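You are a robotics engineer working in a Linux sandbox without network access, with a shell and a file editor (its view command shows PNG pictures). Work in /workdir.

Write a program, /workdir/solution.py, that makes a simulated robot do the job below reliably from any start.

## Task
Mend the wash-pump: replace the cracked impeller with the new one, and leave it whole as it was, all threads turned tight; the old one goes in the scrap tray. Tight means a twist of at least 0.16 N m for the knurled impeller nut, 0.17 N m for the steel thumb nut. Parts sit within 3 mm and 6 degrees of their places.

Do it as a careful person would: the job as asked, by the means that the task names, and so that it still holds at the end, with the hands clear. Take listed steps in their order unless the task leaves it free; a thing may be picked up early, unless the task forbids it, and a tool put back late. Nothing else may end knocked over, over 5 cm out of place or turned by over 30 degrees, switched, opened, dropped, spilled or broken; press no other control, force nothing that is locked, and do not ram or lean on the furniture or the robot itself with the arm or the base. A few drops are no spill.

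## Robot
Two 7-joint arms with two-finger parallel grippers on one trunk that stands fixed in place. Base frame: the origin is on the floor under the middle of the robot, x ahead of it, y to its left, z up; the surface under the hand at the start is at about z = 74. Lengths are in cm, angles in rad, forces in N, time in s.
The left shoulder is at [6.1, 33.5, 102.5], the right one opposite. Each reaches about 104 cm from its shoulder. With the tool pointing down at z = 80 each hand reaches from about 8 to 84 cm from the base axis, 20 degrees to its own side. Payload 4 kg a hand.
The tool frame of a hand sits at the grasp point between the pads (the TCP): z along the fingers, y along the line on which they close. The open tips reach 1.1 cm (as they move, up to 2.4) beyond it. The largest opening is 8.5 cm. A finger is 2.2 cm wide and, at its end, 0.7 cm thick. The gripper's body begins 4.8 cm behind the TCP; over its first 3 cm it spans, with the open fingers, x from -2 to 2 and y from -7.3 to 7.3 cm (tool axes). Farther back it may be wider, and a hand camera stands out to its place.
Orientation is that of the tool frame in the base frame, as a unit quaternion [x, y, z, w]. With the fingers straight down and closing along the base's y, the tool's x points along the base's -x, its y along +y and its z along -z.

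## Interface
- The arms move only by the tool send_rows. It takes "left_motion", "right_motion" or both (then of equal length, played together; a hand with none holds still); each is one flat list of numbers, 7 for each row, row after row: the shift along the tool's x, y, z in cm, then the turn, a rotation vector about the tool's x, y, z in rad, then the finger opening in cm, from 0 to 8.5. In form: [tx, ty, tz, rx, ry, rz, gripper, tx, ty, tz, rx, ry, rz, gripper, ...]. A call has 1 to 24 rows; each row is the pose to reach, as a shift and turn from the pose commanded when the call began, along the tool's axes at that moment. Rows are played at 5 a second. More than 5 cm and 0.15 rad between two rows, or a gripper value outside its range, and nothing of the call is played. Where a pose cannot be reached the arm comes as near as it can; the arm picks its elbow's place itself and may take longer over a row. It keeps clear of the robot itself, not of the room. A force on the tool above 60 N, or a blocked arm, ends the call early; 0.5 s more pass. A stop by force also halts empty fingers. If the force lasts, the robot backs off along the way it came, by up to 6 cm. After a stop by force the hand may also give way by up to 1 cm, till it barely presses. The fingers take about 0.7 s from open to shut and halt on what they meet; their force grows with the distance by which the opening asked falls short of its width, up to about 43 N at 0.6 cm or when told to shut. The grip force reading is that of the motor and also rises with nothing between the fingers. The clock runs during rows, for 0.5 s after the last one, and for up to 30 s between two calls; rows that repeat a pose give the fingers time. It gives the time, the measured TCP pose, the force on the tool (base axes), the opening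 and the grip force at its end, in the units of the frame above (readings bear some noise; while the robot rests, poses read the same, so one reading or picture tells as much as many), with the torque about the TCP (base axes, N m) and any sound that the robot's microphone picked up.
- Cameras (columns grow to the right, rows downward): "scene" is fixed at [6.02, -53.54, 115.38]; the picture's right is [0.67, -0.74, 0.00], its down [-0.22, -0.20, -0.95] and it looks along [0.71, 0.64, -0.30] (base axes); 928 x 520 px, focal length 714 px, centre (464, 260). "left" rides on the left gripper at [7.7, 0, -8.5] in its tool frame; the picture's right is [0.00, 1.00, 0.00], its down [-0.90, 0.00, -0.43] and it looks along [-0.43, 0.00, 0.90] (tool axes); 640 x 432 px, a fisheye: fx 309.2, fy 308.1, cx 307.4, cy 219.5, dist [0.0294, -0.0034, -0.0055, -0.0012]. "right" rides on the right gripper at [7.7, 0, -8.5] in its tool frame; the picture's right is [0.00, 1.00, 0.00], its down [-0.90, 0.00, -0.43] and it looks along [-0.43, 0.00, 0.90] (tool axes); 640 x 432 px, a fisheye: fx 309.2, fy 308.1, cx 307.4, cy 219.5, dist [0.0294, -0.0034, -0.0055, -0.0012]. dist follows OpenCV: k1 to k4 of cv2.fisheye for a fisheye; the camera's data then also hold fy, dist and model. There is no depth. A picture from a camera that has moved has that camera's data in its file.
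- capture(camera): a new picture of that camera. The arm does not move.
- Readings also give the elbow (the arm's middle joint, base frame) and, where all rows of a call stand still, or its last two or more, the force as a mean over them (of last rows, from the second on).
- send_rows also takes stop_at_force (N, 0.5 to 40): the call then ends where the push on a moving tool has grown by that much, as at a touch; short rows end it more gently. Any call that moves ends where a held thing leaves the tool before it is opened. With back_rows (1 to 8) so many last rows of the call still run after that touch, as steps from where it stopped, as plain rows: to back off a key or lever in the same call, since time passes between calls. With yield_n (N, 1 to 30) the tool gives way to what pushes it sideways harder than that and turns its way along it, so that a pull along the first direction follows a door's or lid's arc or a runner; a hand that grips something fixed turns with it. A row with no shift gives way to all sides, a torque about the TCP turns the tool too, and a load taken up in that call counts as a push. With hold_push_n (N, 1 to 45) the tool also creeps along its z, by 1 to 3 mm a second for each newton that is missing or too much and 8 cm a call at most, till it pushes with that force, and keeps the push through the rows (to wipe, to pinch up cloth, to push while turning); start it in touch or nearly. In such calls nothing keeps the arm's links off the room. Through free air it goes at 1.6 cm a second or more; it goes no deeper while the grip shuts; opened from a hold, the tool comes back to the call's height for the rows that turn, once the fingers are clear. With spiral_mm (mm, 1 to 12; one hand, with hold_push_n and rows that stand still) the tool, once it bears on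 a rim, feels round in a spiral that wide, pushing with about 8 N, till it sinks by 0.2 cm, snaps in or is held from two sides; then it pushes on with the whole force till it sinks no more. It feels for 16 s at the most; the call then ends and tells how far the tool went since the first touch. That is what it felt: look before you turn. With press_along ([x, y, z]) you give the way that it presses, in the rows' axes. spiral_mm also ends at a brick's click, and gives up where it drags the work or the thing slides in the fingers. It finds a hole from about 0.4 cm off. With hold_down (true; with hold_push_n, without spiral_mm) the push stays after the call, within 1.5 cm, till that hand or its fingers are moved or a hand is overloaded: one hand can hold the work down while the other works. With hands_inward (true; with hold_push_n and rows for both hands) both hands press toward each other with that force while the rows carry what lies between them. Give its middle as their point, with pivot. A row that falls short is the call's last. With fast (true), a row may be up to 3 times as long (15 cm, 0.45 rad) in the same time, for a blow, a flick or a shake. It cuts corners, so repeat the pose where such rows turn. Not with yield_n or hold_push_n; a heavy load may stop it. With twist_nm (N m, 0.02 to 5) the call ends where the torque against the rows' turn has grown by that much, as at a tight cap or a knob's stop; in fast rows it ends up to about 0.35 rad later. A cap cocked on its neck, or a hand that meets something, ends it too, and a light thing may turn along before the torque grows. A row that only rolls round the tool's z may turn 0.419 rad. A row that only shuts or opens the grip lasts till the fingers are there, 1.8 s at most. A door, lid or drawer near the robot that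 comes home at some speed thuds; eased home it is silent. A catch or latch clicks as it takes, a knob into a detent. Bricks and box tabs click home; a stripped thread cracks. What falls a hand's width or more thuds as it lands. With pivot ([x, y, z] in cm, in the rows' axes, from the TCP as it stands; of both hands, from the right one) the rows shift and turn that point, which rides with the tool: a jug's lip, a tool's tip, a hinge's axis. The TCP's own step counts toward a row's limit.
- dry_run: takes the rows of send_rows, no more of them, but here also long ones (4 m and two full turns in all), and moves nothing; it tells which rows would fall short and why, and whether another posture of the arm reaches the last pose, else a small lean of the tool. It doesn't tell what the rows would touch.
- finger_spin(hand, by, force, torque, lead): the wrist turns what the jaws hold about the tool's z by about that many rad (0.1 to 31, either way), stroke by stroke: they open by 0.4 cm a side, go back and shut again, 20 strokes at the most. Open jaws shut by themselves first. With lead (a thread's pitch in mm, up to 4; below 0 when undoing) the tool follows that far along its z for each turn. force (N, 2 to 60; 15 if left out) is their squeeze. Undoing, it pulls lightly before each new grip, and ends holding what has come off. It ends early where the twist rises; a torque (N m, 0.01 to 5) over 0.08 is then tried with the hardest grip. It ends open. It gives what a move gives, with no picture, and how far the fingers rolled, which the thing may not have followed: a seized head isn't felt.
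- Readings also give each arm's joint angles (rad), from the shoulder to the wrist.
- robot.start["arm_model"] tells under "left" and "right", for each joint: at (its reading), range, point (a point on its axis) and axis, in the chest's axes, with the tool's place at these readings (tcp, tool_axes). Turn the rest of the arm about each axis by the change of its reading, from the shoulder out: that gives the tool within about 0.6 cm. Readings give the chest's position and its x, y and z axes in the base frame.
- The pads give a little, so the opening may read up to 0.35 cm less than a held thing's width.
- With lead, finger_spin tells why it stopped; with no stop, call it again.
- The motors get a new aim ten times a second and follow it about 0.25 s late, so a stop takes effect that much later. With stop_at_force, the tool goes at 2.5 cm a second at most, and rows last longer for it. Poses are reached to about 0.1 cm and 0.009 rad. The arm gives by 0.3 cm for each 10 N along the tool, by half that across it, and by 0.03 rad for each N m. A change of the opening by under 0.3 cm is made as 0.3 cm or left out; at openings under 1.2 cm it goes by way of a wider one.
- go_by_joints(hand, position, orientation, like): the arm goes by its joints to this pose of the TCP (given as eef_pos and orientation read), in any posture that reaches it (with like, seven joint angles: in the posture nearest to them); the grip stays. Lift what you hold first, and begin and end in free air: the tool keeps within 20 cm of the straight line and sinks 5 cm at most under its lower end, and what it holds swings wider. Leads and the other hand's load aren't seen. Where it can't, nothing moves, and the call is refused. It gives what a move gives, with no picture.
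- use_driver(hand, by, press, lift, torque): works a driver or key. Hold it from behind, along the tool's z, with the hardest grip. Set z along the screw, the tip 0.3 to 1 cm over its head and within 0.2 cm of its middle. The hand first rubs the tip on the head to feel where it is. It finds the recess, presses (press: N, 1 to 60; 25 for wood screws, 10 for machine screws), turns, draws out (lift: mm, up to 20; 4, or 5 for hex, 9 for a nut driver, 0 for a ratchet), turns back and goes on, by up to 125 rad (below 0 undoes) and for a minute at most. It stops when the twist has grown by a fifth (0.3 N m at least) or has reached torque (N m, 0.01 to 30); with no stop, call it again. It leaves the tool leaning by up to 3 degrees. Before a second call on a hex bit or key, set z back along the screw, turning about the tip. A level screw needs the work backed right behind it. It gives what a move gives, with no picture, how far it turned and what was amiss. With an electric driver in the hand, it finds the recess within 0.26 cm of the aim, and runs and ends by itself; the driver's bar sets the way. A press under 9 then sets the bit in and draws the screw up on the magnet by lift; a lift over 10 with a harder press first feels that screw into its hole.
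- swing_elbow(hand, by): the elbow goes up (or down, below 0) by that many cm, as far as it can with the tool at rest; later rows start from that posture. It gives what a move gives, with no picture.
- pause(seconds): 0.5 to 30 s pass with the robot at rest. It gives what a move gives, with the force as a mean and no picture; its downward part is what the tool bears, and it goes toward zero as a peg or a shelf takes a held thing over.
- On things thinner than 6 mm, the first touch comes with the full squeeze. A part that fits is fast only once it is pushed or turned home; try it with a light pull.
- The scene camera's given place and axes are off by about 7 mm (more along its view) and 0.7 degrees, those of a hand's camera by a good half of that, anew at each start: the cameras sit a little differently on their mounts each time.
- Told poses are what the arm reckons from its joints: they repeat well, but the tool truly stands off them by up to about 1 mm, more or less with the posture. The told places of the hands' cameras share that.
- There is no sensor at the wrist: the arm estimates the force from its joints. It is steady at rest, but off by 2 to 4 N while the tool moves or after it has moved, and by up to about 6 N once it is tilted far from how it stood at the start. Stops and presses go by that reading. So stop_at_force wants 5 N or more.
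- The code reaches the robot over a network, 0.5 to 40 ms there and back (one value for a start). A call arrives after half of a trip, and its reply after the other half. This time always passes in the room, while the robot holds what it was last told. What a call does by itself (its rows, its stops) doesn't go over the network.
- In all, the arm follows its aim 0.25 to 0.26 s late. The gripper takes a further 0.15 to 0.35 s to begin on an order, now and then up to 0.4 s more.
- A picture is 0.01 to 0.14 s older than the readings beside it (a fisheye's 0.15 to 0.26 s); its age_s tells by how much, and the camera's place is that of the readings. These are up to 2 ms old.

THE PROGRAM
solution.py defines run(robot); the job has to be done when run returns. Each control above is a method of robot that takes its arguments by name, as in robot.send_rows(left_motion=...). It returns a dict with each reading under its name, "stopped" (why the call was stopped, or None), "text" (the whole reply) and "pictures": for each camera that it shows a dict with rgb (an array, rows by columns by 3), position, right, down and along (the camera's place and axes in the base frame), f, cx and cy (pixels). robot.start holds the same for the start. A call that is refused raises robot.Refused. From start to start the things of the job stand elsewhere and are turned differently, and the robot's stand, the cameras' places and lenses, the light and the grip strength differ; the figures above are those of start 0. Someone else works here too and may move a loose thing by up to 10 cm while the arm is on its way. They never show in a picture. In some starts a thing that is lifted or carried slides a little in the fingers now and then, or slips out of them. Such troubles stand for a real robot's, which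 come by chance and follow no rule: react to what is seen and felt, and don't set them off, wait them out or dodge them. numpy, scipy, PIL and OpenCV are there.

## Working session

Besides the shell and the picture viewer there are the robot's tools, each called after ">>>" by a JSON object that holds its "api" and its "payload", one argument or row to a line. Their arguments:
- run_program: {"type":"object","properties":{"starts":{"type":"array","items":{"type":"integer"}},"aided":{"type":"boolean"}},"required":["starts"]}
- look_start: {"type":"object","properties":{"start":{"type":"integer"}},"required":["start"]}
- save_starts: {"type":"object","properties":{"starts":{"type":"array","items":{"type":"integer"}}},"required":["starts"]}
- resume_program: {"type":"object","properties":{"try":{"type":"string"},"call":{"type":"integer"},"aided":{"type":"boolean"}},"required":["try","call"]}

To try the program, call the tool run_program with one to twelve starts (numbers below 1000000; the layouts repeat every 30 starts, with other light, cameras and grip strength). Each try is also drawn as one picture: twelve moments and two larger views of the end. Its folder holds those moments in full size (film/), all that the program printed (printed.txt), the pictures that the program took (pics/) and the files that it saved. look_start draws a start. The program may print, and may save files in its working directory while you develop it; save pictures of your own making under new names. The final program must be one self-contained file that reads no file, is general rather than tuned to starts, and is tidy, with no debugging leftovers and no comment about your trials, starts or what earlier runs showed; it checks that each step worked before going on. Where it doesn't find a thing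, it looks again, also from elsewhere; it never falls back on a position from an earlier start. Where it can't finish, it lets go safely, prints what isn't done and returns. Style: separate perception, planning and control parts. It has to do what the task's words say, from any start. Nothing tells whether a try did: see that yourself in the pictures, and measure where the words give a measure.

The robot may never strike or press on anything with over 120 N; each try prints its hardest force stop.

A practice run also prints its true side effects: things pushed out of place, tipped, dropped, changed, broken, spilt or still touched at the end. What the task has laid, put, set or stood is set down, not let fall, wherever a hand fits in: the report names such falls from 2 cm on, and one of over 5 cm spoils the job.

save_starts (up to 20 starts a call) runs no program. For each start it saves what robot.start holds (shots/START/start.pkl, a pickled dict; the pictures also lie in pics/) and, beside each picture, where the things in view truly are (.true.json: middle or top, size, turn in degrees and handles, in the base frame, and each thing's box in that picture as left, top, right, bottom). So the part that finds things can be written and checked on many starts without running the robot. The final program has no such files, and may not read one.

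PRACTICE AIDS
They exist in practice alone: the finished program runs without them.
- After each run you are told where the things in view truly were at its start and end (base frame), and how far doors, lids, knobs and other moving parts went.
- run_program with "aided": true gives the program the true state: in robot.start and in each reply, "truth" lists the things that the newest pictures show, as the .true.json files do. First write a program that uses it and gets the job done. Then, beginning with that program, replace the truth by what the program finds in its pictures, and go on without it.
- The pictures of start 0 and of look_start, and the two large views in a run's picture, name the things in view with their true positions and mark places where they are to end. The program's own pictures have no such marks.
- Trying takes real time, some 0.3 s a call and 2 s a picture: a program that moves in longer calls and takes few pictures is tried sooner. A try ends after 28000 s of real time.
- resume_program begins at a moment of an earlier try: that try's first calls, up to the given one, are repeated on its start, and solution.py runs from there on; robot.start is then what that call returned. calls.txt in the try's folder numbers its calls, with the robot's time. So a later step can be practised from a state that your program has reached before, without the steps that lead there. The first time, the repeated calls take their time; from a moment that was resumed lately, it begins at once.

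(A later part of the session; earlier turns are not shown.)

>>> {"api": "run_program", "payload": {
  "starts": [1,2,4,5,10,11,12,14,15,16,24,26],
  "aided": true
}}

```text
start 1: the program ran to its end; ended at 806 s after 463 calls; force stops 0; side effects: wp worn was dropped, not set down; picture: runs/031_start1/film.png
truly, at the start (base frame, cm): wash pump motor middle [60.1, -15.5, 80.0], turned -83.0 degrees; new impeller middle [60.4, -30.4, 74.9], turned -86.0 degrees; diffuser ring middle [60.1, -15.5, 82.6], turned -83.0 degrees; pump cover middle [60.4, -15.5, 86.2], turned -83.0 degrees; steel thumb nut middle [65.9, -14.8, 84.9], turned -83.0 degrees; steel thumb nut middle [56.7, -10.8, 84.9], turned -83.0 degrees; steel thumb nut middle [57.8, -20.8, 84.9], turned -83.0 degrees; scrap top [80.1, 12.3, 74.4], turned -73.0 degrees
truly, at the end (base frame, cm): wash pump motor middle [60.1, -15.5, 80.0], turned -84.0 degrees; new impeller middle [60.4, -30.4, 74.9], turned -86.0 degrees; thrust collar middle [70.5, -26.6, 74.4], turned -83.0 degrees; diffuser ring middle [74.8, -7.9, 75.0], turned -46.0 degrees; pump cover middle [63.5, 1.5, 76.6], turned -83.0 degrees; knurled impeller nut middle [72.1, -21.8, 74.6], turned -28.0 degrees; steel thumb nut middle [73.8, -17.0, 74.7], turned 163.0 degrees; steel thumb nut middle [54.0, -4.4, 74.7], turned 169.0 degrees; steel thumb nut middle [65.6, -26.9, 74.7], turned -53.0 degrees; cracked impeller middle [66.9, -6.1, 74.9], turned 54.0 degrees; scrap top [80.1, 12.3, 74.4], turned -73.0 degrees
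truly, parts that move: white mailer left lid wing turns from 90 (shut) to 0 (open) degrees: 0 at the start, 0 to 0 on the way, 0 at the end; white mailer tuck flap turns from 90 (shut) to 0 (open) degrees: -0 at the start, -0 to -0 on the way, -0 at the end; white mailer lid turns from 90 (shut) to 0 (open) degrees: -0 at the start, -0 to -0 on the way, -0 at the end
Trying again (diffuser ring: probe drop).
Trying again (cracked impeller: probe drop).
Stopped: the cracked impeller is not to be found.
Not done: put the cracked impeller in the scrap tray; fit the new impeller; fit the thrust collar; fit the knurled impeller nut; fit the diffuser ring; fit the cover.

start 2: the program ran to its end; ended at 568 s after 326 calls; force stops 2, the hardest at 80 N; side effects: none; picture: runs/031_start2/film.png
truly, at the start (base frame, cm): wash pump motor middle [69.0, -22.0, 80.0], turned -96.0 degrees; new impeller middle [71.1, -39.2, 74.9], turned -81.0 degrees; diffuser ring middle [69.0, -22.0, 82.6], turned -96.0 degrees; pump cover middle [69.3, -22.0, 86.2], turned -96.0 degrees; steel thumb nut middle [74.8, -22.6, 84.9], turned -96.0 degrees; steel thumb nut middle [66.7, -16.7, 84.9], turned -96.0 degrees; steel thumb nut middle [65.6, -26.7, 84.9], turned -96.0 degrees; scrap top [74.3, 5.1, 74.4], turned -79.0 degrees
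truly, at the end (base frame, cm): wash pump motor middle [68.3, -22.8, 80.0], turned -102.0 degrees; new impeller middle [71.1, -39.2, 74.9], turned -81.0 degrees; diffuser ring middle [68.3, -22.8, 82.6], turned -102.0 degrees; pump cover middle [68.5, -22.8, 86.2], turned -101.0 degrees; steel thumb nut middle [75.6, -28.2, 74.7], turned -38.0 degrees; steel thumb nut middle [66.5, -17.2, 84.9], turned -101.0 degrees; steel thumb nut middle [57.6, -31.6, 74.7], turned -73.0 degrees; scrap top [74.3, 5.1, 74.4], turned -79.0 degrees
truly, parts that move: white mailer left lid wing turns from 90 (shut) to 0 (open) degrees: 0 at the start, 0 to 0 on the way, 0 at the end; white mailer tuck flap turns from 90 (shut) to 0 (open) degrees: -0 at the start, -0 to -0 on the way, -0 at the end
Trying again (thumb nut 2: probe drop).
Trying again (thumb nut 2: the fingers met something on their way down).
Trying again (thumb nut 2: stopped in row 3 (right hand): the force on the tool passed its limit at 60 N (the readings are from after the stop); the commanded pose is now the measured one).
Trying again (thumb nut 2: the fingers met something on their way down).
Trying again (thumb nut 2: the fingers met something on their way down).
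Trying again (thumb nut 2: stopped in row 1 (right hand): the force on the tool passed its limit at 80 N (the readings are from after the stop); the commanded pose is now the measured one).
Stopped: thumb nut 2: stopped in row 1 (right hand): the force on the tool passed its limit at 80 N (the readings are from after the stop); the commanded pose is now the measured one.
Not done: take off the thumb nut 2; take off the thumb nut 3; take off the cover; take off the diffuser ring; take off the knurled impeller nut; take off the thrust collar; put the cracked impeller in the scrap tray; fit the new impeller; fit the thrust collar; fit the knurled impeller nut; fit the diffuser ring; fit the cover.

start 4: the program ran to its end; ended at 960 s after 566 calls; force stops 0; side effects: wp lock on the floor; picture: runs/031_start4/film.png
truly, at the start (base frame, cm): wash pump motor middle [70.2, -17.2, 80.0], turned -123.0 degrees; new impeller middle [62.8, -41.9, 74.9], turned -107.0 degrees; diffuser ring middle [70.2, -17.2, 82.6], turned -123.0 degrees; pump cover middle [70.4, -17.3, 86.2], turned -123.0 degrees; steel thumb nut middle [75.0, -20.3, 84.9], turned -123.0 degrees; steel thumb nut middle [70.5, -11.4, 84.9], turned -123.0 degrees; steel thumb nut middle [65.0, -19.9, 84.9], turned -123.0 degrees; scrap top [74.5, 7.1, 74.4], turned -87.0 degrees
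truly, at the end (base frame, cm): wash pump motor middle [67.1, -19.1, 80.0], turned -123.0 degrees; new impeller middle [62.8, -41.9, 74.9], turned -107.0 degrees; thrust collar middle [67.1, -19.1, 84.1], turned -123.0 degrees; diffuser ring middle [59.1, -34.9, 75.0], turned 79.0 degrees; pump cover middle [74.7, -35.8, 76.6], turned -122.0 degrees; steel thumb nut middle [71.2, -7.2, 74.7], turned 88.0 degrees; steel thumb nut middle [62.0, -7.6, 74.7], turned 125.0 degrees; steel thumb nut middle [56.4, -26.0, 74.7], turned -121.0 degrees; cracked impeller middle [67.1, -19.1, 82.8], turned -123.0 degrees; scrap top [74.5, 7.1, 74.4], turned -87.0 degrees
truly, parts that move: white mailer left lid wing turns from 90 (shut) to 0 (open) degrees: 0 at the start, 0 to 0 on the way, 0 at the end; white mailer tuck flap turns from 90 (shut) to 0 (open) degrees: -0 at the start, -0 to -0 on the way, -0 at the end; white mailer lid turns from 90 (shut) to 0 (open) degrees: -0 at the start, -0 to -0 on the way, -0 at the end; white mailer left back ear turns from 90 (shut) to 0 (open) degrees: 0 at the start, 0 to 0 on the way, 0 at the end; white mailer right lid wing turns from 90 (shut) to 0 (open) degrees: 0 at the start, 0 to 0 on the way, 0 at the end; white mailer back wall turns from 90 (shut) to 0 (open) degrees: -0 at the start, -0 to -0 on the way, -0 at the end
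Trying again (diffuser ring: probe drop).
Trying again (knurled impeller nut: probe drop).
Trying again (knurled impeller nut: it is not in the fingers).
Trying again (knurled impeller nut: it is not in the fingers).
Trying again (knurled impeller nut: it is not in the fingers).
Trying again (knurled impeller nut: it is not in the fingers).
Trying again (knurled impeller nut: it is not in the fingers).
Stopped: knurled impeller nut: it is not in the fingers.
Not done: take off the knurled impeller nut; take off the thrust collar; put the cracked impeller in the scrap tray; fit the new impeller; fit the thrust collar; fit the knurled impeller nut; fit the diffuser ring; fit the cover.

start 5: the program ran to its end; ended at 849 s after 473 calls; force stops 0; side effects: none; picture: runs/031_start5/film.png
truly, at the start (base frame, cm): wash pump motor middle [65.7, -28.3, 80.0], turned -109.0 degrees; new impeller middle [68.2, -42.6, 74.9], turned -105.0 degrees; diffuser ring middle [65.7, -28.3, 82.6], turned -109.0 degrees; pump cover middle [65.9, -28.4, 86.2], turned -109.0 degrees; steel thumb nut middle [71.2, -30.2, 84.9], turned -109.0 degrees; steel thumb nut middle [64.6, -22.6, 84.9], turned -109.0 degrees; steel thumb nut middle [61.3, -32.1, 84.9], turned -109.0 degrees; scrap top [66.5, 1.7, 74.4], turned -143.0 degrees; scrap tray middle [66.5, 1.7, 75.4], turned -143.0 degrees
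truly, at the end (base frame, cm): wash pump motor middle [65.7, -28.3, 80.0], turned -109.0 degrees; new impeller middle [68.2, -42.6, 74.9], turned -105.0 degrees; thrust collar middle [62.1, -14.8, 74.4], turned -99.0 degrees; diffuser ring middle [74.9, -37.2, 75.0], turned -79.0 degrees; pump cover middle [72.8, -16.1, 76.6], turned -117.0 degrees; knurled impeller nut middle [62.4, -40.4, 74.6], turned -50.0 degrees; steel thumb nut middle [76.8, -30.2, 74.7], turned 125.0 degrees; steel thumb nut middle [58.0, -18.4, 74.7], turned 153.0 degrees; steel thumb nut middle [57.3, -37.7, 74.7], turned -80.0 degrees; cracked impeller middle [63.1, -27.3, 82.9], turned -108.0 degrees; scrap top [66.5, 1.7, 74.4], turned -143.0 degrees
truly, parts that move: white mailer left lid wing turns from 90 (shut) to 0 (open) degrees: 0 at the start, 0 to 0 on the way, 0 at the end; white mailer tuck flap turns from 90 (shut) to 0 (open) degrees: -0 at the start, -0 to -0 on the way, -0 at the end
Trying again (thumb nut 2: probe drop).
Trying again (cover: probe drop).
Trying again (cracked impeller: it is not in the fingers).
Trying again (cracked impeller: probe drop).
Stopped: the cracked impeller is not to be found.
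Not done: put the cracked impeller in the scrap tray; fit the new impeller; fit the thrust collar; fit the knurled impeller nut; fit the diffuser ring; fit the cover.

start 10: the program ran to its end; ended at 619 s after 329 calls; force stops 0; side effects: none; picture: runs/031_start10/film.png
truly, at the start (base frame, cm): wash pump motor middle [65.1, -8.9, 80.0], turned -128.0 degrees; new impeller middle [58.9, -35.8, 74.9], turned -90.0 degrees; diffuser ring middle [65.1, -8.9, 82.6], turned -128.0 degrees; pump cover middle [65.3, -9.1, 86.2], turned -128.0 degrees; knurled impeller nut middle [65.1, -8.9, 85.1], turned -128.0 degrees; steel thumb nut middle [69.7, -12.5, 84.9], turned -128.0 degrees; steel thumb nut middle [65.9, -3.2, 84.9], turned -128.0 degrees; steel thumb nut middle [59.8, -11.1, 84.9], turned -128.0 degrees; scrap top [74.5, 17.6, 74.4], turned -92.0 degrees
truly, at the end (base frame, cm): wash pump motor middle [64.1, -9.5, 80.0], turned -129.0 degrees; new impeller middle [58.9, -35.8, 74.9], turned -90.0 degrees; thrust collar middle [64.1, -9.5, 84.1], turned -129.0 degrees; diffuser ring middle [63.3, -8.9, 84.6], turned -130.0 degrees; pump cover middle [73.0, -23.3, 76.6], turned -132.0 degrees; knurled impeller nut middle [64.1, -9.5, 85.1], turned -129.0 degrees; steel thumb nut middle [62.0, -23.2, 74.7], turned -84.0 degrees; steel thumb nut middle [66.1, 3.6, 74.7], turned 10.0 degrees; steel thumb nut middle [57.6, -20.5, 74.7], turned -110.0 degrees; cracked impeller middle [64.1, -9.5, 82.8], turned -129.0 degrees; scrap top [74.5, 17.6, 74.4], turned -92.0 degrees
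truly, parts that move: white mailer tuck flap turns from 90 (shut) to 0 (open) degrees: -0 at the start, -0 to -0 on the way, -0 at the end; white mailer left lid wing turns from 90 (shut) to 0 (open) degrees: 0 at the start, 0 to 0 on the way, 0 at the end; white mailer lid turns from 90 (shut) to 0 (open) degrees: -0 at the start, -0 to -0 on the way, -0 at the end; white mailer left back ear turns from 90 (shut) to 0 (open) degrees: 0 at the start, 0 to 0 on the way, 0 at the end
Trying again (diffuser ring: probe drop).
Stopped: the diffuser ring is not to be found.
Not done: take off the diffuser ring; take off the knurled impeller nut; take off the thrust collar; put the cracked impeller in the scrap tray; fit the new impeller; fit the thrust collar; fit the knurled impeller nut; fit the diffuser ring; fit the cover.

start 11: the program ran to its end; ended at 1153 s after 687 calls; force stops 0; side effects: none; picture: runs/031_start11/film.png
truly, at the start (base frame, cm): wash pump motor middle [63.5, 1.8, 80.0], turned -84.0 degrees; new impeller middle [61.6, -25.4, 74.9], turned -92.0 degrees; diffuser ring middle [63.5, 1.8, 82.6], turned -84.0 degrees; pump cover middle [63.8, 1.8, 86.2], turned -84.0 degrees; steel thumb nut middle [69.3, 2.4, 84.9], turned -84.0 degrees; steel thumb nut middle [60.1, 6.4, 84.9], turned -84.0 degrees; steel thumb nut middle [61.2, -3.5, 84.9], turned -84.0 degrees; scrap top [78.9, 11.4, 74.4], turned -87.0 degrees; scrap tray middle [78.9, 11.4, 75.4], turned -87.0 degrees
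truly, at the end (base frame, cm): 
truly, parts that move: white mailer tuck flap turns from 90 (shut) to 0 (open) degrees: -0 at the start, -0 to -0 on the way, -0 at the end; white mailer left lid wing turns from 90 (shut) to 0 (open) degrees: 0 at the start, 0 to 0 on the way, 0 at the end; white mailer left back ear turns from 90 (shut) to 0 (open) degrees: 0 at the start, 0 to 0 on the way, 0 at the end; white mailer lid turns from 90 (shut) to 0 (open) degrees: -0 at the start, -0 to -0 on the way, -0 at the end; white mailer right lid wing turns from 90 (shut) to 0 (open) degrees: 0 at the start, 0 to 0 on the way, 0 at the end
Trying again (cover: probe drop).
Trying again (knurled impeller nut: probe drop).
Trying again (thrust collar: probe drop).
Trying again (thrust collar: it is not in the fingers).
Trying again (cracked impeller: probe drop).
Trying again (new impeller: probe drop).
Stopped: the new impeller is not to be found.
Not done: fit the new impeller; fit the thrust collar; fit the knurled impeller nut; fit the diffuser ring; fit the cover.

start 12: the program ran to its end; ended at 571 s after 321 calls; force stops 3, the hardest at 63 N; side effects: none; picture: runs/031_start12/film.png
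truly, at the start (base frame, cm): wash pump motor middle [70.6, -34.5, 80.0], turned -71.0 degrees; new impeller middle [61.5, -41.2, 74.9], turned -86.0 degrees; diffuser ring middle [70.6, -34.5, 82.6], turned -71.0 degrees; pump cover middle [70.8, -34.4, 86.2], turned -71.0 degrees; steel thumb nut middle [76.1, -32.6, 84.9], turned -71.0 degrees; steel thumb nut middle [66.2, -30.7, 84.9], turned -71.0 degrees; steel thumb nut middle [69.5, -40.2, 84.9], turned -71.0 degrees; scrap top [73.0, -4.6, 74.4], turned 12.0 degrees
truly, at the end (base frame, cm): wash pump motor middle [67.8, -27.5, 80.0], turned -70.0 degrees; new impeller middle [61.5, -41.2, 74.9], turned -86.0 degrees; diffuser ring middle [67.8, -27.5, 82.6], turned -70.0 degrees; pump cover middle [67.9, -27.5, 86.2], turned -71.0 degrees; steel thumb nut middle [75.0, -22.1, 74.7], turned 150.0 degrees; steel thumb nut middle [63.4, -23.7, 84.9], turned -70.0 degrees; steel thumb nut middle [64.8, -46.4, 74.7], turned -165.0 degrees; scrap top [73.0, -4.6, 74.4], turned 12.0 degrees
truly, parts that move: white mailer left lid wing turns from 90 (shut) to 0 (open) degrees: 0 at the start, 0 to 0 on the way, 0 at the end
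Trying again (thumb nut 2: probe drop).
Trying again (thumb nut 2: the fingers met something on their way down).
Trying again (thumb nut 2: the fingers met something on their way down).
Trying again (thumb nut 2: stopped in row 1 (right hand): the force on the tool passed its limit at 62 N (the readings are from after the stop); the commanded pose is now the measured one).
Trying again (thumb nut 2: stopped in row 3 (right hand): the force on the tool passed its limit at 60 N (the readings are from after the stop); the commanded pose is now the measured one).
Trying again (thumb nut 2: stopped in row 1 (right hand): the force on the tool passed its limit at 63 N (the readings are from after the stop); the commanded pose is now the measured one).
Stopped: thumb nut 2: stopped in row 1 (right hand): the force on the tool passed its limit at 63 N (the readings are from after the stop); the commanded pose is now the measured one.
Not done: take off the thumb nut 2; take off the thumb nut 3; take off the cover; take off the diffuser ring; take off the knurled impeller nut; take off the thrust collar; put the cracked impeller in the scrap tray; fit the new impeller; fit the thrust collar; fit the knurled impeller nut; fit the diffuser ring; fit the cover.

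start 14: the program ran to its end; ended at 893 s after 512 calls; force stops 0; side effects: none; picture: runs/031_start14/film.png
truly, at the start (base frame, cm): wash pump motor middle [66.6, -6.2, 80.0], turned -86.0 degrees; new impeller middle [72.7, -20.2, 74.9], turned -80.0 degrees; diffuser ring middle [66.6, -6.2, 82.6], turned -86.0 degrees; pump cover middle [66.8, -6.2, 86.2], turned -86.0 degrees; knurled impeller nut middle [66.6, -6.2, 85.1], turned -86.0 degrees; steel thumb nut middle [72.3, -5.9, 84.9], turned -86.0 degrees; steel thumb nut middle [63.3, -1.4, 84.9], turned -86.0 degrees; steel thumb nut middle [64.0, -11.4, 84.9], turned -86.0 degrees; scrap top [68.7, 12.0, 74.4], turned -109.0 degrees; scrap tray middle [68.7, 12.0, 75.4], turned -109.0 degrees
truly, at the end (base frame, cm): wash pump motor middle [63.0, -8.3, 80.0], turned -87.0 degrees; new impeller middle [72.7, -20.2, 74.9], turned -80.0 degrees; thrust collar middle [56.9, -10.5, 82.0], turned -87.0 degrees; diffuser ring middle [59.6, 4.0, 75.0], turned -56.0 degrees; pump cover middle [62.4, -24.8, 76.6], turned -86.0 degrees; knurled impeller nut middle [54.1, 8.0, 74.6], turned -149.0 degrees; steel thumb nut middle [66.4, 1.9, 74.7], turned -141.0 degrees; steel thumb nut middle [58.4, 10.7, 74.7], turned -156.0 degrees; steel thumb nut middle [72.8, -26.3, 74.7], turned 149.0 degrees; cracked impeller middle [63.6, -5.7, 82.9], turned -70.0 degrees; scrap top [68.7, 12.0, 74.4], turned -109.0 degrees
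truly, parts that move: white mailer left lid wing turns from 90 (shut) to 0 (open) degrees: 0 at the start, 0 to 0 on the way, 0 at the end; white mailer tuck flap turns from 90 (shut) to 0 (open) degrees: -0 at the start, -0 to -0 on the way, -0 at the end
Trying again (thumb nut 2: probe drop).
Trying again (thrust collar: probe drop).
Trying again (cracked impeller: probe drop).
Stopped: the cracked impeller is not to be found.
Not done: put the cracked impeller in the scrap tray; fit the new impeller; fit the thrust collar; fit the knurled impeller nut; fit the diffuser ring; fit the cover.

start 15: the program ran to its end; ended at 966 s after 539 calls; force stops 0; side effects: none; picture: runs/031_start15/film.png
truly, at the start (base frame, cm): wash pump motor middle [67.6, -14.7, 80.0], turned -124.0 degrees; new impeller middle [60.1, -41.0, 74.9], turned -112.0 degrees; diffuser ring middle [67.6, -14.7, 82.6], turned -124.0 degrees; pump cover middle [67.8, -14.9, 86.2], turned -124.0 degrees; steel thumb nut middle [72.4, -18.0, 84.9], turned -124.0 degrees; steel thumb nut middle [68.0, -8.9, 84.9], turned -124.0 degrees; steel thumb nut middle [62.4, -17.3, 84.9], turned -124.0 degrees; scrap top [69.5, 4.3, 74.4], turned -83.0 degrees; scrap tray middle [69.5, 4.3, 75.4], turned -83.0 degrees
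truly, at the end (base frame, cm): wash pump motor middle [65.6, -14.4, 80.0], turned -124.0 degrees; new impeller middle [60.1, -41.0, 74.9], turned -112.0 degrees; thrust collar middle [60.7, -10.0, 82.0], turned -113.0 degrees; diffuser ring middle [60.0, -25.8, 75.0], turned -139.0 degrees; pump cover middle [73.8, -30.2, 76.6], turned -123.0 degrees; knurled impeller nut middle [55.8, -6.0, 74.6], turned 156.0 degrees; steel thumb nut middle [62.7, -32.0, 74.7], turned 136.0 degrees; steel thumb nut middle [60.5, -2.9, 74.7], turned 169.0 degrees; steel thumb nut middle [54.8, -20.8, 74.7], turned 153.0 degrees; cracked impeller middle [69.8, -5.4, 74.9], turned -12.0 degrees; scrap top [69.5, 4.3, 74.4], turned -83.0 degrees
truly, parts that move: white mailer left lid wing turns from 90 (shut) to 0 (open) degrees: 0 at the start, 0 to 0 on the way, 0 at the end; white mailer tuck flap turns from 90 (shut) to 0 (open) degrees: -0 at the start, -0 to -0 on the way, -0 at the end; white mailer lid turns from 90 (shut) to 0 (open) degrees: -0 at the start, -0 to -0 on the way, -0 at the end
Trying again (thumb nut 3: probe drop).
Trying again (thrust collar: probe drop).
Trying again (cracked impeller: probe drop).
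Stopped: the cracked impeller is not to be found.
Not done: put the cracked impeller in the scrap tray; fit the new impeller; fit the thrust collar; fit the knurled impeller nut; fit the diffuser ring; fit the cover.

start 16: the program ran to its end; ended at 671 s after 353 calls; force stops 0; side effects: none; picture: runs/031_start16/film.png
truly, at the start (base frame, cm): wash pump motor middle [74.4, -24.0, 80.0], turned -26.0 degrees; new impeller middle [82.2, -36.2, 74.9], turned -80.0 degrees; diffuser ring middle [74.4, -24.0, 82.6], turned -26.0 degrees; pump cover middle [74.5, -23.8, 86.2], turned -26.0 degrees; knurled impeller nut middle [74.4, -24.0, 85.1], turned -26.0 degrees; steel thumb nut middle [77.0, -18.8, 84.9], turned -26.0 degrees; steel thumb nut middle [68.6, -24.4, 84.9], turned -26.0 degrees; steel thumb nut middle [77.6, -28.9, 84.9], turned -26.0 degrees; scrap top [65.2, -3.4, 74.4], turned -72.0 degrees; scrap tray middle [65.2, -3.4, 75.4], turned -72.0 degrees
truly, at the end (base frame, cm): wash pump motor middle [67.9, -23.9, 80.0], turned -26.0 degrees; new impeller middle [82.2, -36.2, 74.9], turned -80.0 degrees; thrust collar middle [67.9, -23.9, 84.1], turned -26.0 degrees; diffuser ring middle [68.0, -23.9, 82.6], turned -26.0 degrees; pump cover middle [65.0, -35.7, 77.5], turned -50.0 degrees; knurled impeller nut middle [67.9, -23.9, 85.1], turned -26.0 degrees; steel thumb nut middle [60.1, -13.9, 74.7], turned -145.0 degrees; steel thumb nut middle [62.8, -50.3, 74.7], turned -134.0 degrees; steel thumb nut middle [60.4, -34.0, 74.7], turned -5.0 degrees; cracked impeller middle [67.9, -23.9, 82.8], turned -26.0 degrees; scrap top [65.2, -3.4, 74.4], turned -72.0 degrees
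Trying again (cover: probe drop).
Stopped: the cover is not to be found.
Not done: take off the cover; take off the diffuser ring; take off the knurled impeller nut; take off the thrust collar; put the cracked impeller in the scrap tray; fit the new impeller; fit the thrust collar; fit the knurled impeller nut; fit the diffuser ring; fit the cover.

start 24: the program ran to its end; ended at 637 s after 358 calls; force stops 0; side effects: none; picture: runs/031_start24/film.png
truly, at the start (base frame, cm): wash pump motor middle [61.9, -4.5, 80.0], turned -108.0 degrees; new impeller middle [66.2, -21.1, 74.9], turned -101.0 degrees; diffuser ring middle [61.9, -4.5, 82.6], turned -108.0 degrees; pump cover middle [62.2, -4.6, 86.2], turned -108.0 degrees; knurled impeller nut middle [61.9, -4.5, 85.1], turned -108.0 degrees; steel thumb nut middle [67.4, -6.3, 84.9], turned -108.0 degrees; steel thumb nut middle [60.7, 1.2, 84.9], turned -108.0 degrees; steel thumb nut middle [57.6, -8.4, 84.9], turned -108.0 degrees; scrap top [72.9, 16.2, 74.4], turned -57.0 degrees; scrap tray middle [72.9, 16.2, 75.4], turned -57.0 degrees; wash pump leaflet middle [84.7, -23.7, 87.3], turned -93.0 degrees
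truly, at the end (base frame, cm): wash pump motor middle [61.9, -4.5, 80.0], turned -108.0 degrees; new impeller middle [66.2, -21.1, 74.9], turned -101.0 degrees; diffuser ring middle [62.0, -4.5, 82.6], turned -108.0 degrees; pump cover middle [62.2, -4.7, 86.2], turned -108.0 degrees; knurled impeller nut middle [61.9, -4.5, 85.1], turned -108.0 degrees; steel thumb nut middle [62.7, -26.0, 74.7], turned 101.0 degrees; steel thumb nut middle [58.6, -0.7, 82.3], turned 144.0 degrees; steel thumb nut middle [58.0, -23.6, 74.7], turned 147.0 degrees; scrap top [72.9, 16.2, 74.4], turned -57.0 degrees
truly, parts that move: white mailer left lid wing turns from 90 (shut) to 0 (open) degrees: 0 at the start, 0 to 0 on the way, 0 at the end
Trying again (thumb nut 3: probe drop).
Trying again (thumb nut 3: the fingers met something on their way down).
Trying again (thumb nut 3: the fingers met something on their way down).
Trying again (thumb nut 3: the fingers met something on their way down).
Trying again (thumb nut 3: the fingers met something on their way down).
Trying again (thumb nut 3: the fingers met something on their way down).
Stopped: thumb nut 3: the fingers met something on their way down.
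Not done: take off the thumb nut 3; take off the cover; take off the diffuser ring; take off the knurled impeller nut; take off the thrust collar; put the cracked impeller in the scrap tray; fit the new impeller; fit the thrust collar; fit the knurled impeller nut; fit the diffuser ring; fit the cover.

start 26: the program ran to its end; ended at 695 s after 382 calls; force stops 0; side effects: none; picture: runs/031_start26/film.png
truly, at the start (base frame, cm): wash pump motor middle [71.7, -21.1, 80.0], turned -75.0 degrees; new impeller middle [78.1, -33.4, 74.9], turned -91.0 degrees; diffuser ring middle [71.7, -21.1, 82.6], turned -75.0 degrees; pump cover middle [71.9, -21.1, 86.2], turned -75.0 degrees; steel thumb nut middle [77.3, -19.6, 84.9], turned -74.0 degrees; steel thumb nut middle [67.5, -17.1, 84.9], turned -74.0 degrees; steel thumb nut middle [70.2, -26.8, 84.9], turned -74.0 degrees; scrap top [70.4, 8.3, 74.4], turned 117.0 degrees; scrap tray middle [70.4, 8.3, 75.4], turned 117.0 degrees
truly, at the end (base frame, cm): wash pump motor middle [68.1, -22.5, 80.0], turned -73.0 degrees; new impeller middle [78.1, -33.4, 74.9], turned -91.0 degrees; thrust collar middle [68.1, -22.5, 84.1], turned -73.0 degrees; diffuser ring middle [70.5, -26.9, 84.5], turned -102.0 degrees; pump cover middle [66.0, -9.6, 76.9], turned -84.0 degrees; knurled impeller nut middle [68.1, -22.5, 85.1], turned -73.0 degrees; steel thumb nut middle [75.5, -39.3, 74.7], turned 161.0 degrees; steel thumb nut middle [59.9, -32.0, 74.7], turned -82.0 degrees; steel thumb nut middle [63.5, -35.7, 74.7], turned -11.0 degrees; cracked impeller middle [68.1, -22.5, 82.8], turned -73.0 degrees; scrap top [70.4, 8.3, 74.4], turned 117.0 degrees
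Trying again (cover: probe drop).
Trying again (diffuser ring: probe drop).
Stopped: the diffuser ring is not to be found.
Not done: take off the diffuser ring; take off the knurled impeller nut; take off the thrust collar; put the cracked impeller in the scrap tray; fit the new impeller; fit the thrust collar; fit the knurled impeller nut; fit the diffuser ring; fit the cover.
```

```bash
cd /workdir && cat dev/build.sh && ls src dev runs | head -150 && wc -l src/*.py
```

```text
#!/bin/sh
# build.sh            final program
# build.sh '{json}'   traced program with that configuration
cd /workdir
if [ -z "$1" ]; then cat src/p*.py > solution.py; else cat src/p*.py dev/trace.py | sed "s|@CONF@|$1|" > solution.py; fi
python3 -m py_compile solution.py && (python3 -m pyflakes solution.py 2>/dev/null | head); wc -l solution.py
dev:
G.json
base.py
build.sh
conf.json
data.py
e1.py
e2.py
e3.py
e4.py
e5.py
e6.py
e7.py
ed.py
lib.py
maxf.py
q_drop.py
q_flip.py
q_lift.py
q_pull.py
q_slip.py
q_twist.py
q_watch.py
s1.py
slips.py
st.py
t_8.py
t_berth.py
t_cal.py
t_cal2.py
t_cam.py
t_cramp.py
t_find.py
t_geo.py
t_inv.py
t_inv2.py
t_lay.py
t_map.py
t_ortho.py
t_parts.py
t_parts2.py
t_plan.py
t_rep.py
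t_seat.py
t_side.py
t_side2.py
t_st.py
t_torque.py
t_way.py
t_yaw.py
trace.py

runs:
003_start2
004_start2
005_start2
005_start4
006_start0
006_start1
006_start18
006_start22
006_start27
006_start8
007_start1
008_start1
009_start1
010_start0
010_start1
010_start10
010_start11
010_start2
010_start3
010_start4
010_start5
010_start6
010_start7
010_start8
010_start9
011_start12
011_start13
011_start14
011_start15
011_start16
011_start17
011_start18
011_start19
011_start20
011_start21
011_start22
011_start23
012_start24
012_start25
012_start26
012_start27
012_start28
012_start29
013_start1
013_start2
013_start3
014_start13
014_start19
015_start0
015_start13
015_start19
015_start27
016_start1
016_start19
016_start5
016_start9
017_start0
017_start13
017_start16
017_start2
017_start25
017_start26
017_start28
017_start3
017_start4
017_start6
017_start7
017_start8
018_start3
019_start38
021_start3
022_start3
023_start0
023_start10
023_start11
023_start12
023_start13
023_start14
023_start15
023_start17
023_start19
023_start28
023_start5
023_start6
024_start3
025_start3
026_start3
027_start31
027_start39
027_start47
027_start48
027_start50
027_start51
027_start52
027_start53
027_start54
027_start55
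   16 src/p0_head.py
   87 src/p1_geom.py
  235 src/p2_shapes.py
  187 src/p3_vision.py
  184 src/p4_find.py
  389 src/p5_plan.py
  304 src/p6_control.py
  207 src/p7_scout.py
  332 src/p8_job.py
 1941 total
```

```bash
cd /workdir && cat src/p0_head.py src/p1_geom.py src/p2_shapes.py
```

```text
import math
from dataclasses import dataclass, replace
from functools import cached_property, partial
from itertools import chain, product

import cv2
import numpy as np
from scipy.spatial.transform import Rotation


class Mishap(Exception):
    """Something went wrong that another attempt may mend."""


class Failure(Exception):
    """The job cannot go on."""


# ----------------------------------------------------------------------------
# Geometry (cm, rad; base frame unless said otherwise)
# ----------------------------------------------------------------------------

UP = np.array([0.0, 0.0, 1.0])


def rotation(vector):
    return Rotation.from_rotvec(vector).as_matrix()


def rotation_vector(matrix):
    return Rotation.from_matrix(matrix).as_rotvec()


def heading(angle):
    return np.array([math.cos(angle), math.sin(angle), 0.0])


def bearing(vector):
    return math.atan2(vector[1], vector[0])


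def flat_distance(a, b):
    return math.hypot(a[0] - b[0], a[1] - b[1])


def wrap(angle, period=2 * math.pi):
    return (angle + period / 2) % period - period / 2


def at_height(point, z):
    return np.array([point[0], point[1], z], float)


def along(corners, count):
    """Evenly spaced points on the straight lines from corner to corner."""
    lengths = np.cumsum(np.linalg.norm(np.diff(corners, axis=0, prepend=corners[:1]), axis=1))
    marks = np.linspace(0, lengths[-1], count)
    return np.stack([np.interp(marks, lengths, column) for column in np.transpose(corners)], 1)


class Pose:
    """Where a thing's own frame stands."""

    def __init__(self, origin, axes):
        self.origin = np.array(origin, float)
        self.axes = np.array(axes, float)

    @classmethod
    def upright(cls, origin, yaw=0.0):
        return cls(origin, rotation(UP * yaw))

    @property
    def yaw(self):
        return bearing(self.axes[:, 0])

    @property
    def tilt(self):
        return math.acos(min(1.0, self.axes[2, 2]))

    @property
    def level(self):
        return self.tilt < 0.02

    def to_world(self, points):
        return np.asarray(points) @ self.axes.T + self.origin

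    def to_own(self, points):
        return (np.asarray(points) - self.origin) @ self.axes

    def carrying(self, inner):
        """The pose in the world of something that has the pose inner in this frame."""
        return Pose(self.to_world(inner.origin), self.axes @ inner.axes)

    def within(self, outer):
        return Pose(outer.to_own(self.origin), outer.axes.T @ self.axes)

    def nudged(self, step):
        return Pose(self.origin + step[:3], rotation(step[3:]) @ self.axes)


def finger_reach(opening):
    """How far the fingertips stand beyond the TCP."""
    return math.sqrt(5.72 ** 2 - (opening / 2 - 0.57) ** 2) - 3.33


# ----------------------------------------------------------------------------
# What the robot and the parts look like
# ----------------------------------------------------------------------------

TABLE = 74.0
SHOULDER = np.array([6.1, -33.5, 102.5])
CAMERA_PLACE = np.array([7.7, 0.0, -8.5])
CAMERA_AXES = np.array([[0.0, -0.902, -0.431], [1.0, 0.0, 0.0], [0.0, -0.431, 0.902]])
EDGE_STEP = 0.2


class Shape:
    """Edges to look for, and upright solids that hide them, in a thing's own frame."""

    def __init__(self):
        self.points = np.zeros((0, 3))
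        self.tangents = np.zeros((0, 3))
        self.radii = np.zeros(0)
        self.depths = np.zeros(0)
        self.solids = np.zeros((0, 5))

    @property
    def size(self):
        return len(self.points)

    def _add(self, points, tangents, radius=0.0, depth=0.0):
        self.points = np.vstack([self.points, points])
        self.tangents = np.vstack([self.tangents, np.broadcast_to(tangents, points.shape)])
        self.radii = np.concatenate([self.radii, np.full(len(points), radius)])
        self.depths = np.concatenate([self.depths, np.full(len(points), depth)])
        return self

    def circle(self, radius, z, at=(0, 0), depth=0.0, span=(-math.pi, math.pi)):
        """A level rim. Where a wall of that depth under it faces the eye, the wall's foot counts."""
        count = max(12, round(radius * (span[1] - span[0]) / EDGE_STEP))
        angles = span[0] + (np.arange(count) + 0.5) * (span[1] - span[0]) / count
        out = np.stack([np.cos(angles), np.sin(angles), 0 * angles], 1)
        return self._add(out * radius + at_height(at, z), np.cross(UP, out), depth=depth)

    def line(self, start, end, radius=0.0, depth=0.0):
        """A straight edge or, with a radius, one side of a round rod's outline."""
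        run = np.subtract(end, start)
        count = max(2, round(np.linalg.norm(run) / EDGE_STEP))
        steps = (np.arange(count)[:, None] + 0.5) / count
        return self._add(start + steps * run, run / np.linalg.norm(run), radius, depth)

    def arch(self, radius, x):
        """The upper half of a rim that stands on edge across x."""
        angles = np.linspace(0, math.pi, round(math.pi * radius / EDGE_STEP))
        out = np.stack([0 * angles, np.cos(angles), np.sin(angles)], 1)
        return self._add(out * radius + [x, 0, radius], np.cross([1, 0, 0], out))

    def polygon(self, corners, z, depth=0.0):
        for start, end in zip(corners, corners[1:] + corners[:1]):
            self.line((*start, z), (*end, z), depth=depth)
        return self

    def rod(self, start, end, radius):
        return self.line(start, end, radius).line(start, end, -radius)

    def solid(self, radius, bottom, top, at=(0, 0)):
        self.solids = np.vstack([self.solids, [at[0], at[1], radius, bottom, top]])
        return self

    def drum(self, radius, bottom, top, at=(0, 0)):
        """An upright cylinder with its top rim and sides."""
        self.circle(radius, top, at).rod(at_height(at, bottom), at_height(at, top), radius)
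        return self.solid(radius, bottom, top, at)

    def add(self, other, origin=(0, 0, 0), yaw=0.0, edges=True):
        pose = Pose.upright(origin, yaw)
        if edges:
            self.points = np.vstack([self.points, pose.to_world(other.points)])
            self.tangents = np.vstack([self.tangents, other.tangents @ pose.axes.T])
            self.radii = np.concatenate([self.radii, other.radii])
            self.depths = np.concatenate([self.depths, other.depths])
        for x, y, radius, bottom, top in other.solids:
            self.solid(radius, bottom + origin[2], top + origin[2], pose.to_world([x, y, 0]))
        return self

    def outline(self, eye):
        side = np.cross(self.tangents, self.points - eye)
        side *= (self.radii / (np.linalg.norm(side, axis=1) + 1e-9))[:, None]
        faces_eye = (np.cross(self.tangents, UP) * (eye - self.points)).sum(1) > 0
        return self.points + side - np.outer(self.depths * faces_eye, UP)

    def hidden(self, points, eye):
        ray = (eye - points)[:, None]
        start = points[:, None, :2] - self.solids[:, :2]
        rise = np.maximum(ray[..., 2], 1e-3)
        enter = np.maximum((self.solids[:, 3] - points[:, 2:]) / rise, 0)
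        leave = (self.solids[:, 4] - points[:, 2:]) / rise
        closest = -(start * ray[..., :2]).sum(2) / ((ray[..., :2] ** 2).sum(2) + 1e-9)
        closest = np.minimum(np.maximum(closest, enter), leave)
        miss = np.linalg.norm(start + closest[..., None] * ray[..., :2], axis=2)
        margin = np.minimum(0.08 * closest * rise, 0.15) - 0.04
        return ((leave > enter + 1e-3) & (miss < self.solids[:, 2] + margin)).any(1)

    def seen_from(self, eye):
        points = self.outline(eye)
        visible = ~self.hidden(points, eye)
        return points[visible], self.tangents[visible]


# The pump's own frame lies on the table under its shaft, with x toward the red arrow.
PLATE_TOP = 0.8
FLANGE_TOP = 7.6
PIN_TOP = 11.9
PIPE_TOP = 14.8
STUD_ANGLES = np.radians([60, 180, 300])
STUD_CIRCLE = 5.8
PLATE_CORNERS = [(-6.8, -7.8), (6.8, -7.8), (6.8, 7.8), (-6.8, 7.8)]
PUMP_RADIUS = 10.3
TRAY_CORNERS = [(-6.0, -5.0), (6.0, -5.0), (6.0, 5.0), (-6.0, 5.0)]
TRAY_HEIGHT = 2.8
TRAY_FLOOR = 0.4


def body_shape():
    shape = Shape().circle(7.2, FLANGE_TOP, depth=1.0).solid(7.2, 6.6, FLANGE_TOP).solid(4.5, 0.8, 6.6)
    shape.polygon(PLATE_CORNERS, PLATE_TOP, depth=0.3)
    shape.polygon([(4.2, -0.35), (5.38, -0.35), (5.38, -1.02), (6.8, 0), (5.38, 1.02), (5.38, 0.35),
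                   (4.2, 0.35)], FLANGE_TOP)
    stud = Shape().drum(0.3, 10.3, PIN_TOP, (STUD_CIRCLE, 0)).solid(0.6, FLANGE_TOP, 9.6, (STUD_CIRCLE, 0))
    for angle in STUD_ANGLES:
        shape.add(stud, yaw=angle)
    return shape.solid(0.4, FLANGE_TOP, PIN_TOP)


def cover_shape():
    shape = Shape().circle(1.8, 5.23).circle(1.43, 5.23).circle(3.35, 0.85, depth=0.7)
    shape.solid(1.8, 0, 5.23).solid(2.6, 0, 2.5).solid(3.1, 0, 1.5).rod((3.5, 0, 1.19), (6.0, 0, 1.19), 0.88)
    for x in (3.4, 4.2, 5.0, 5.8, 6.3):
        shape.solid(0.65, 0.8, 1.6, (x, 0))
    lug = Shape().circle(1.09, 0.6, (STUD_CIRCLE, 0), 0.6, (-2.2, 2.2))
    lug.line((3.5, -0.78, 0.6), (4.9, -0.78, 0.6), depth=0.6).line((4.9, 0.78, 0.6), (3.5, 0.78, 0.6), depth=0.6)
    lug.solid(0.75, 0, 0.6, (3.4, 0)).solid(0.75, 0, 0.6, (4.3, 0)).solid(1.05, 0, 0.6, (STUD_CIRCLE, 0))
    for angle in STUD_ANGLES:
        shape.add(lug, yaw=angle)
    return shape


def washer_shape(radius, bore, height, depth=0.0):
    return Shape().circle(radius, height, depth=depth).circle(bore, height).solid(radius, 0, height)


def impeller_shape():
    return Shape().circle(2.19, 0.4, depth=0.4).add(washer_shape(0.9, 0.45, 1.8))


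def tray_shape():
    shape = Shape().polygon(TRAY_CORNERS, TRAY_HEIGHT, depth=TRAY_HEIGHT)
    return shape.polygon([(-5.7, -4.7), (5.7, -4.7), (5.7, 4.7), (-5.7, 4.7)], TRAY_HEIGHT)


@dataclass(frozen=True)
class Kind:
    """What is known of a sort of part. Heights count from its foot."""

    name: str
    shape: Shape
    radius: float                   # of its footprint
    height: float
    width: float                    # where the fingers take it
    grip: float                     # height of the TCP when they do
    gap: float                      # finger opening that slips over it
    squeeze: float = 0.62           # by how much the opening asked falls short of its width
    ways: int = 24                  # from how many sides the fingers fit round it
    leans: tuple = tuple(np.arange(-7, 8) / 10)     # the pitches at which the hand may take it
    keyed: bool = False             # whether it goes back turned as it came off
    marks: Shape = None             # its round features, if it is not round as a whole
    yaws: tuple = (0.0,)            # how to turn them when looking for it
    contrast: float = 1.0           # how plainly its edges show
    lead: float = 0.0               # of its thread
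    tight: float = 0.0              # twist that counts as tight, N m


THREAD_TURNS = 6.0
PIPE_MOUTH = Shape().circle(1.8, 5.23).circle(1.43, 5.23)
THUMB_NUT = Kind("steel thumb nut", washer_shape(1.245, 0.31, 1.4), 1.25, 1.4, 2.49, 2.8, 3.25,
                 lead=0.1, tight=0.17)
COVER = Kind("cover", cover_shape(), 7.0, 5.2, 3.6, 5.7, 5.2, squeeze=1.1, keyed=True, marks=PIPE_MOUTH)
RING = Kind("diffuser ring", washer_shape(3.0, 1.43, 2.0), 3.0, 2.0, 6.0, 2.45, 7.2, ways=6, keyed=True)
IMPELLER_NUT = Kind("knurled impeller nut", washer_shape(1.2, 0.44, 1.3, depth=1.3), 1.2, 1.3, 2.38, 2.55, 3.35,
                    lead=0.125, tight=0.16)
COLLAR = Kind("thrust collar", washer_shape(1.08, 0.48, 0.8), 1.1, 0.8, 2.16, 2.5, 3.3)
IMPELLER = Kind("impeller", impeller_shape(), 2.2, 1.8, 1.8, 3.6, 2.9, squeeze=1.0)
PUMP = Kind("pump", body_shape(), PUMP_RADIUS, PIPE_TOP, 3.6, 14.83, 5.4, squeeze=2.0)


def upside_down_thumb_nut():
    shape = washer_shape(0.865, 0.32, 1.4).circle(1.26, 1.05)
    return replace(THUMB_NUT, shape=shape, grip=2.55, leans=(-0.2,), contrast=0.8)


def on_its_side(kind, length):
    radius, end = kind.width / 2, length / 2
    shape = Shape().arch(radius, -end).arch(radius, end).rod((-end, 0, radius), (end, 0, radius), radius)
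    return replace(kind, shape=shape, height=kind.width, ways=2, leans=(-0.2, 0.0, 0.2),
                   yaws=tuple(np.radians(range(0, 180, 20))), contrast=0.75)


# How else the small parts can come to rest after a fall.
UPSETS = {THUMB_NUT: [upside_down_thumb_nut(), on_its_side(THUMB_NUT, 1.0)],
          IMPELLER_NUT: [on_its_side(IMPELLER_NUT, 1.3)],
          COLLAR: [on_its_side(COLLAR, 0.8)]}


class Part:
    """One part, with its seat in the pump's frame and where it is now."""

    def __init__(self, kind, seat, fitted=True, name=None):
        self.lies = [kind, *UPSETS.get(kind, [])]
        self.kind = kind            # the one of its lies that it has now
        self.name = name or kind.name
        self.seat = np.array(seat, float)
        self.fitted = fitted
        self.turns = 0.0            # how far a nut is undone
        self.pose = None            # where it was last known to stand, when it is off the pump
        self.blocked = []           # the hand's yaws at which the fingers did not get down to it there

    @property
    def upright(self):
        return self.kind is self.lies[0]

    @property
    def seated(self):
        return self.fitted and self.turns * self.kind.lead <= 0

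    @property
    def place(self):
        """Where its foot is in the pump's frame while it is on the pump."""
        return self.seat + UP * self.kind.lead * np.clip(self.turns, 0.0, THREAD_TURNS)
```

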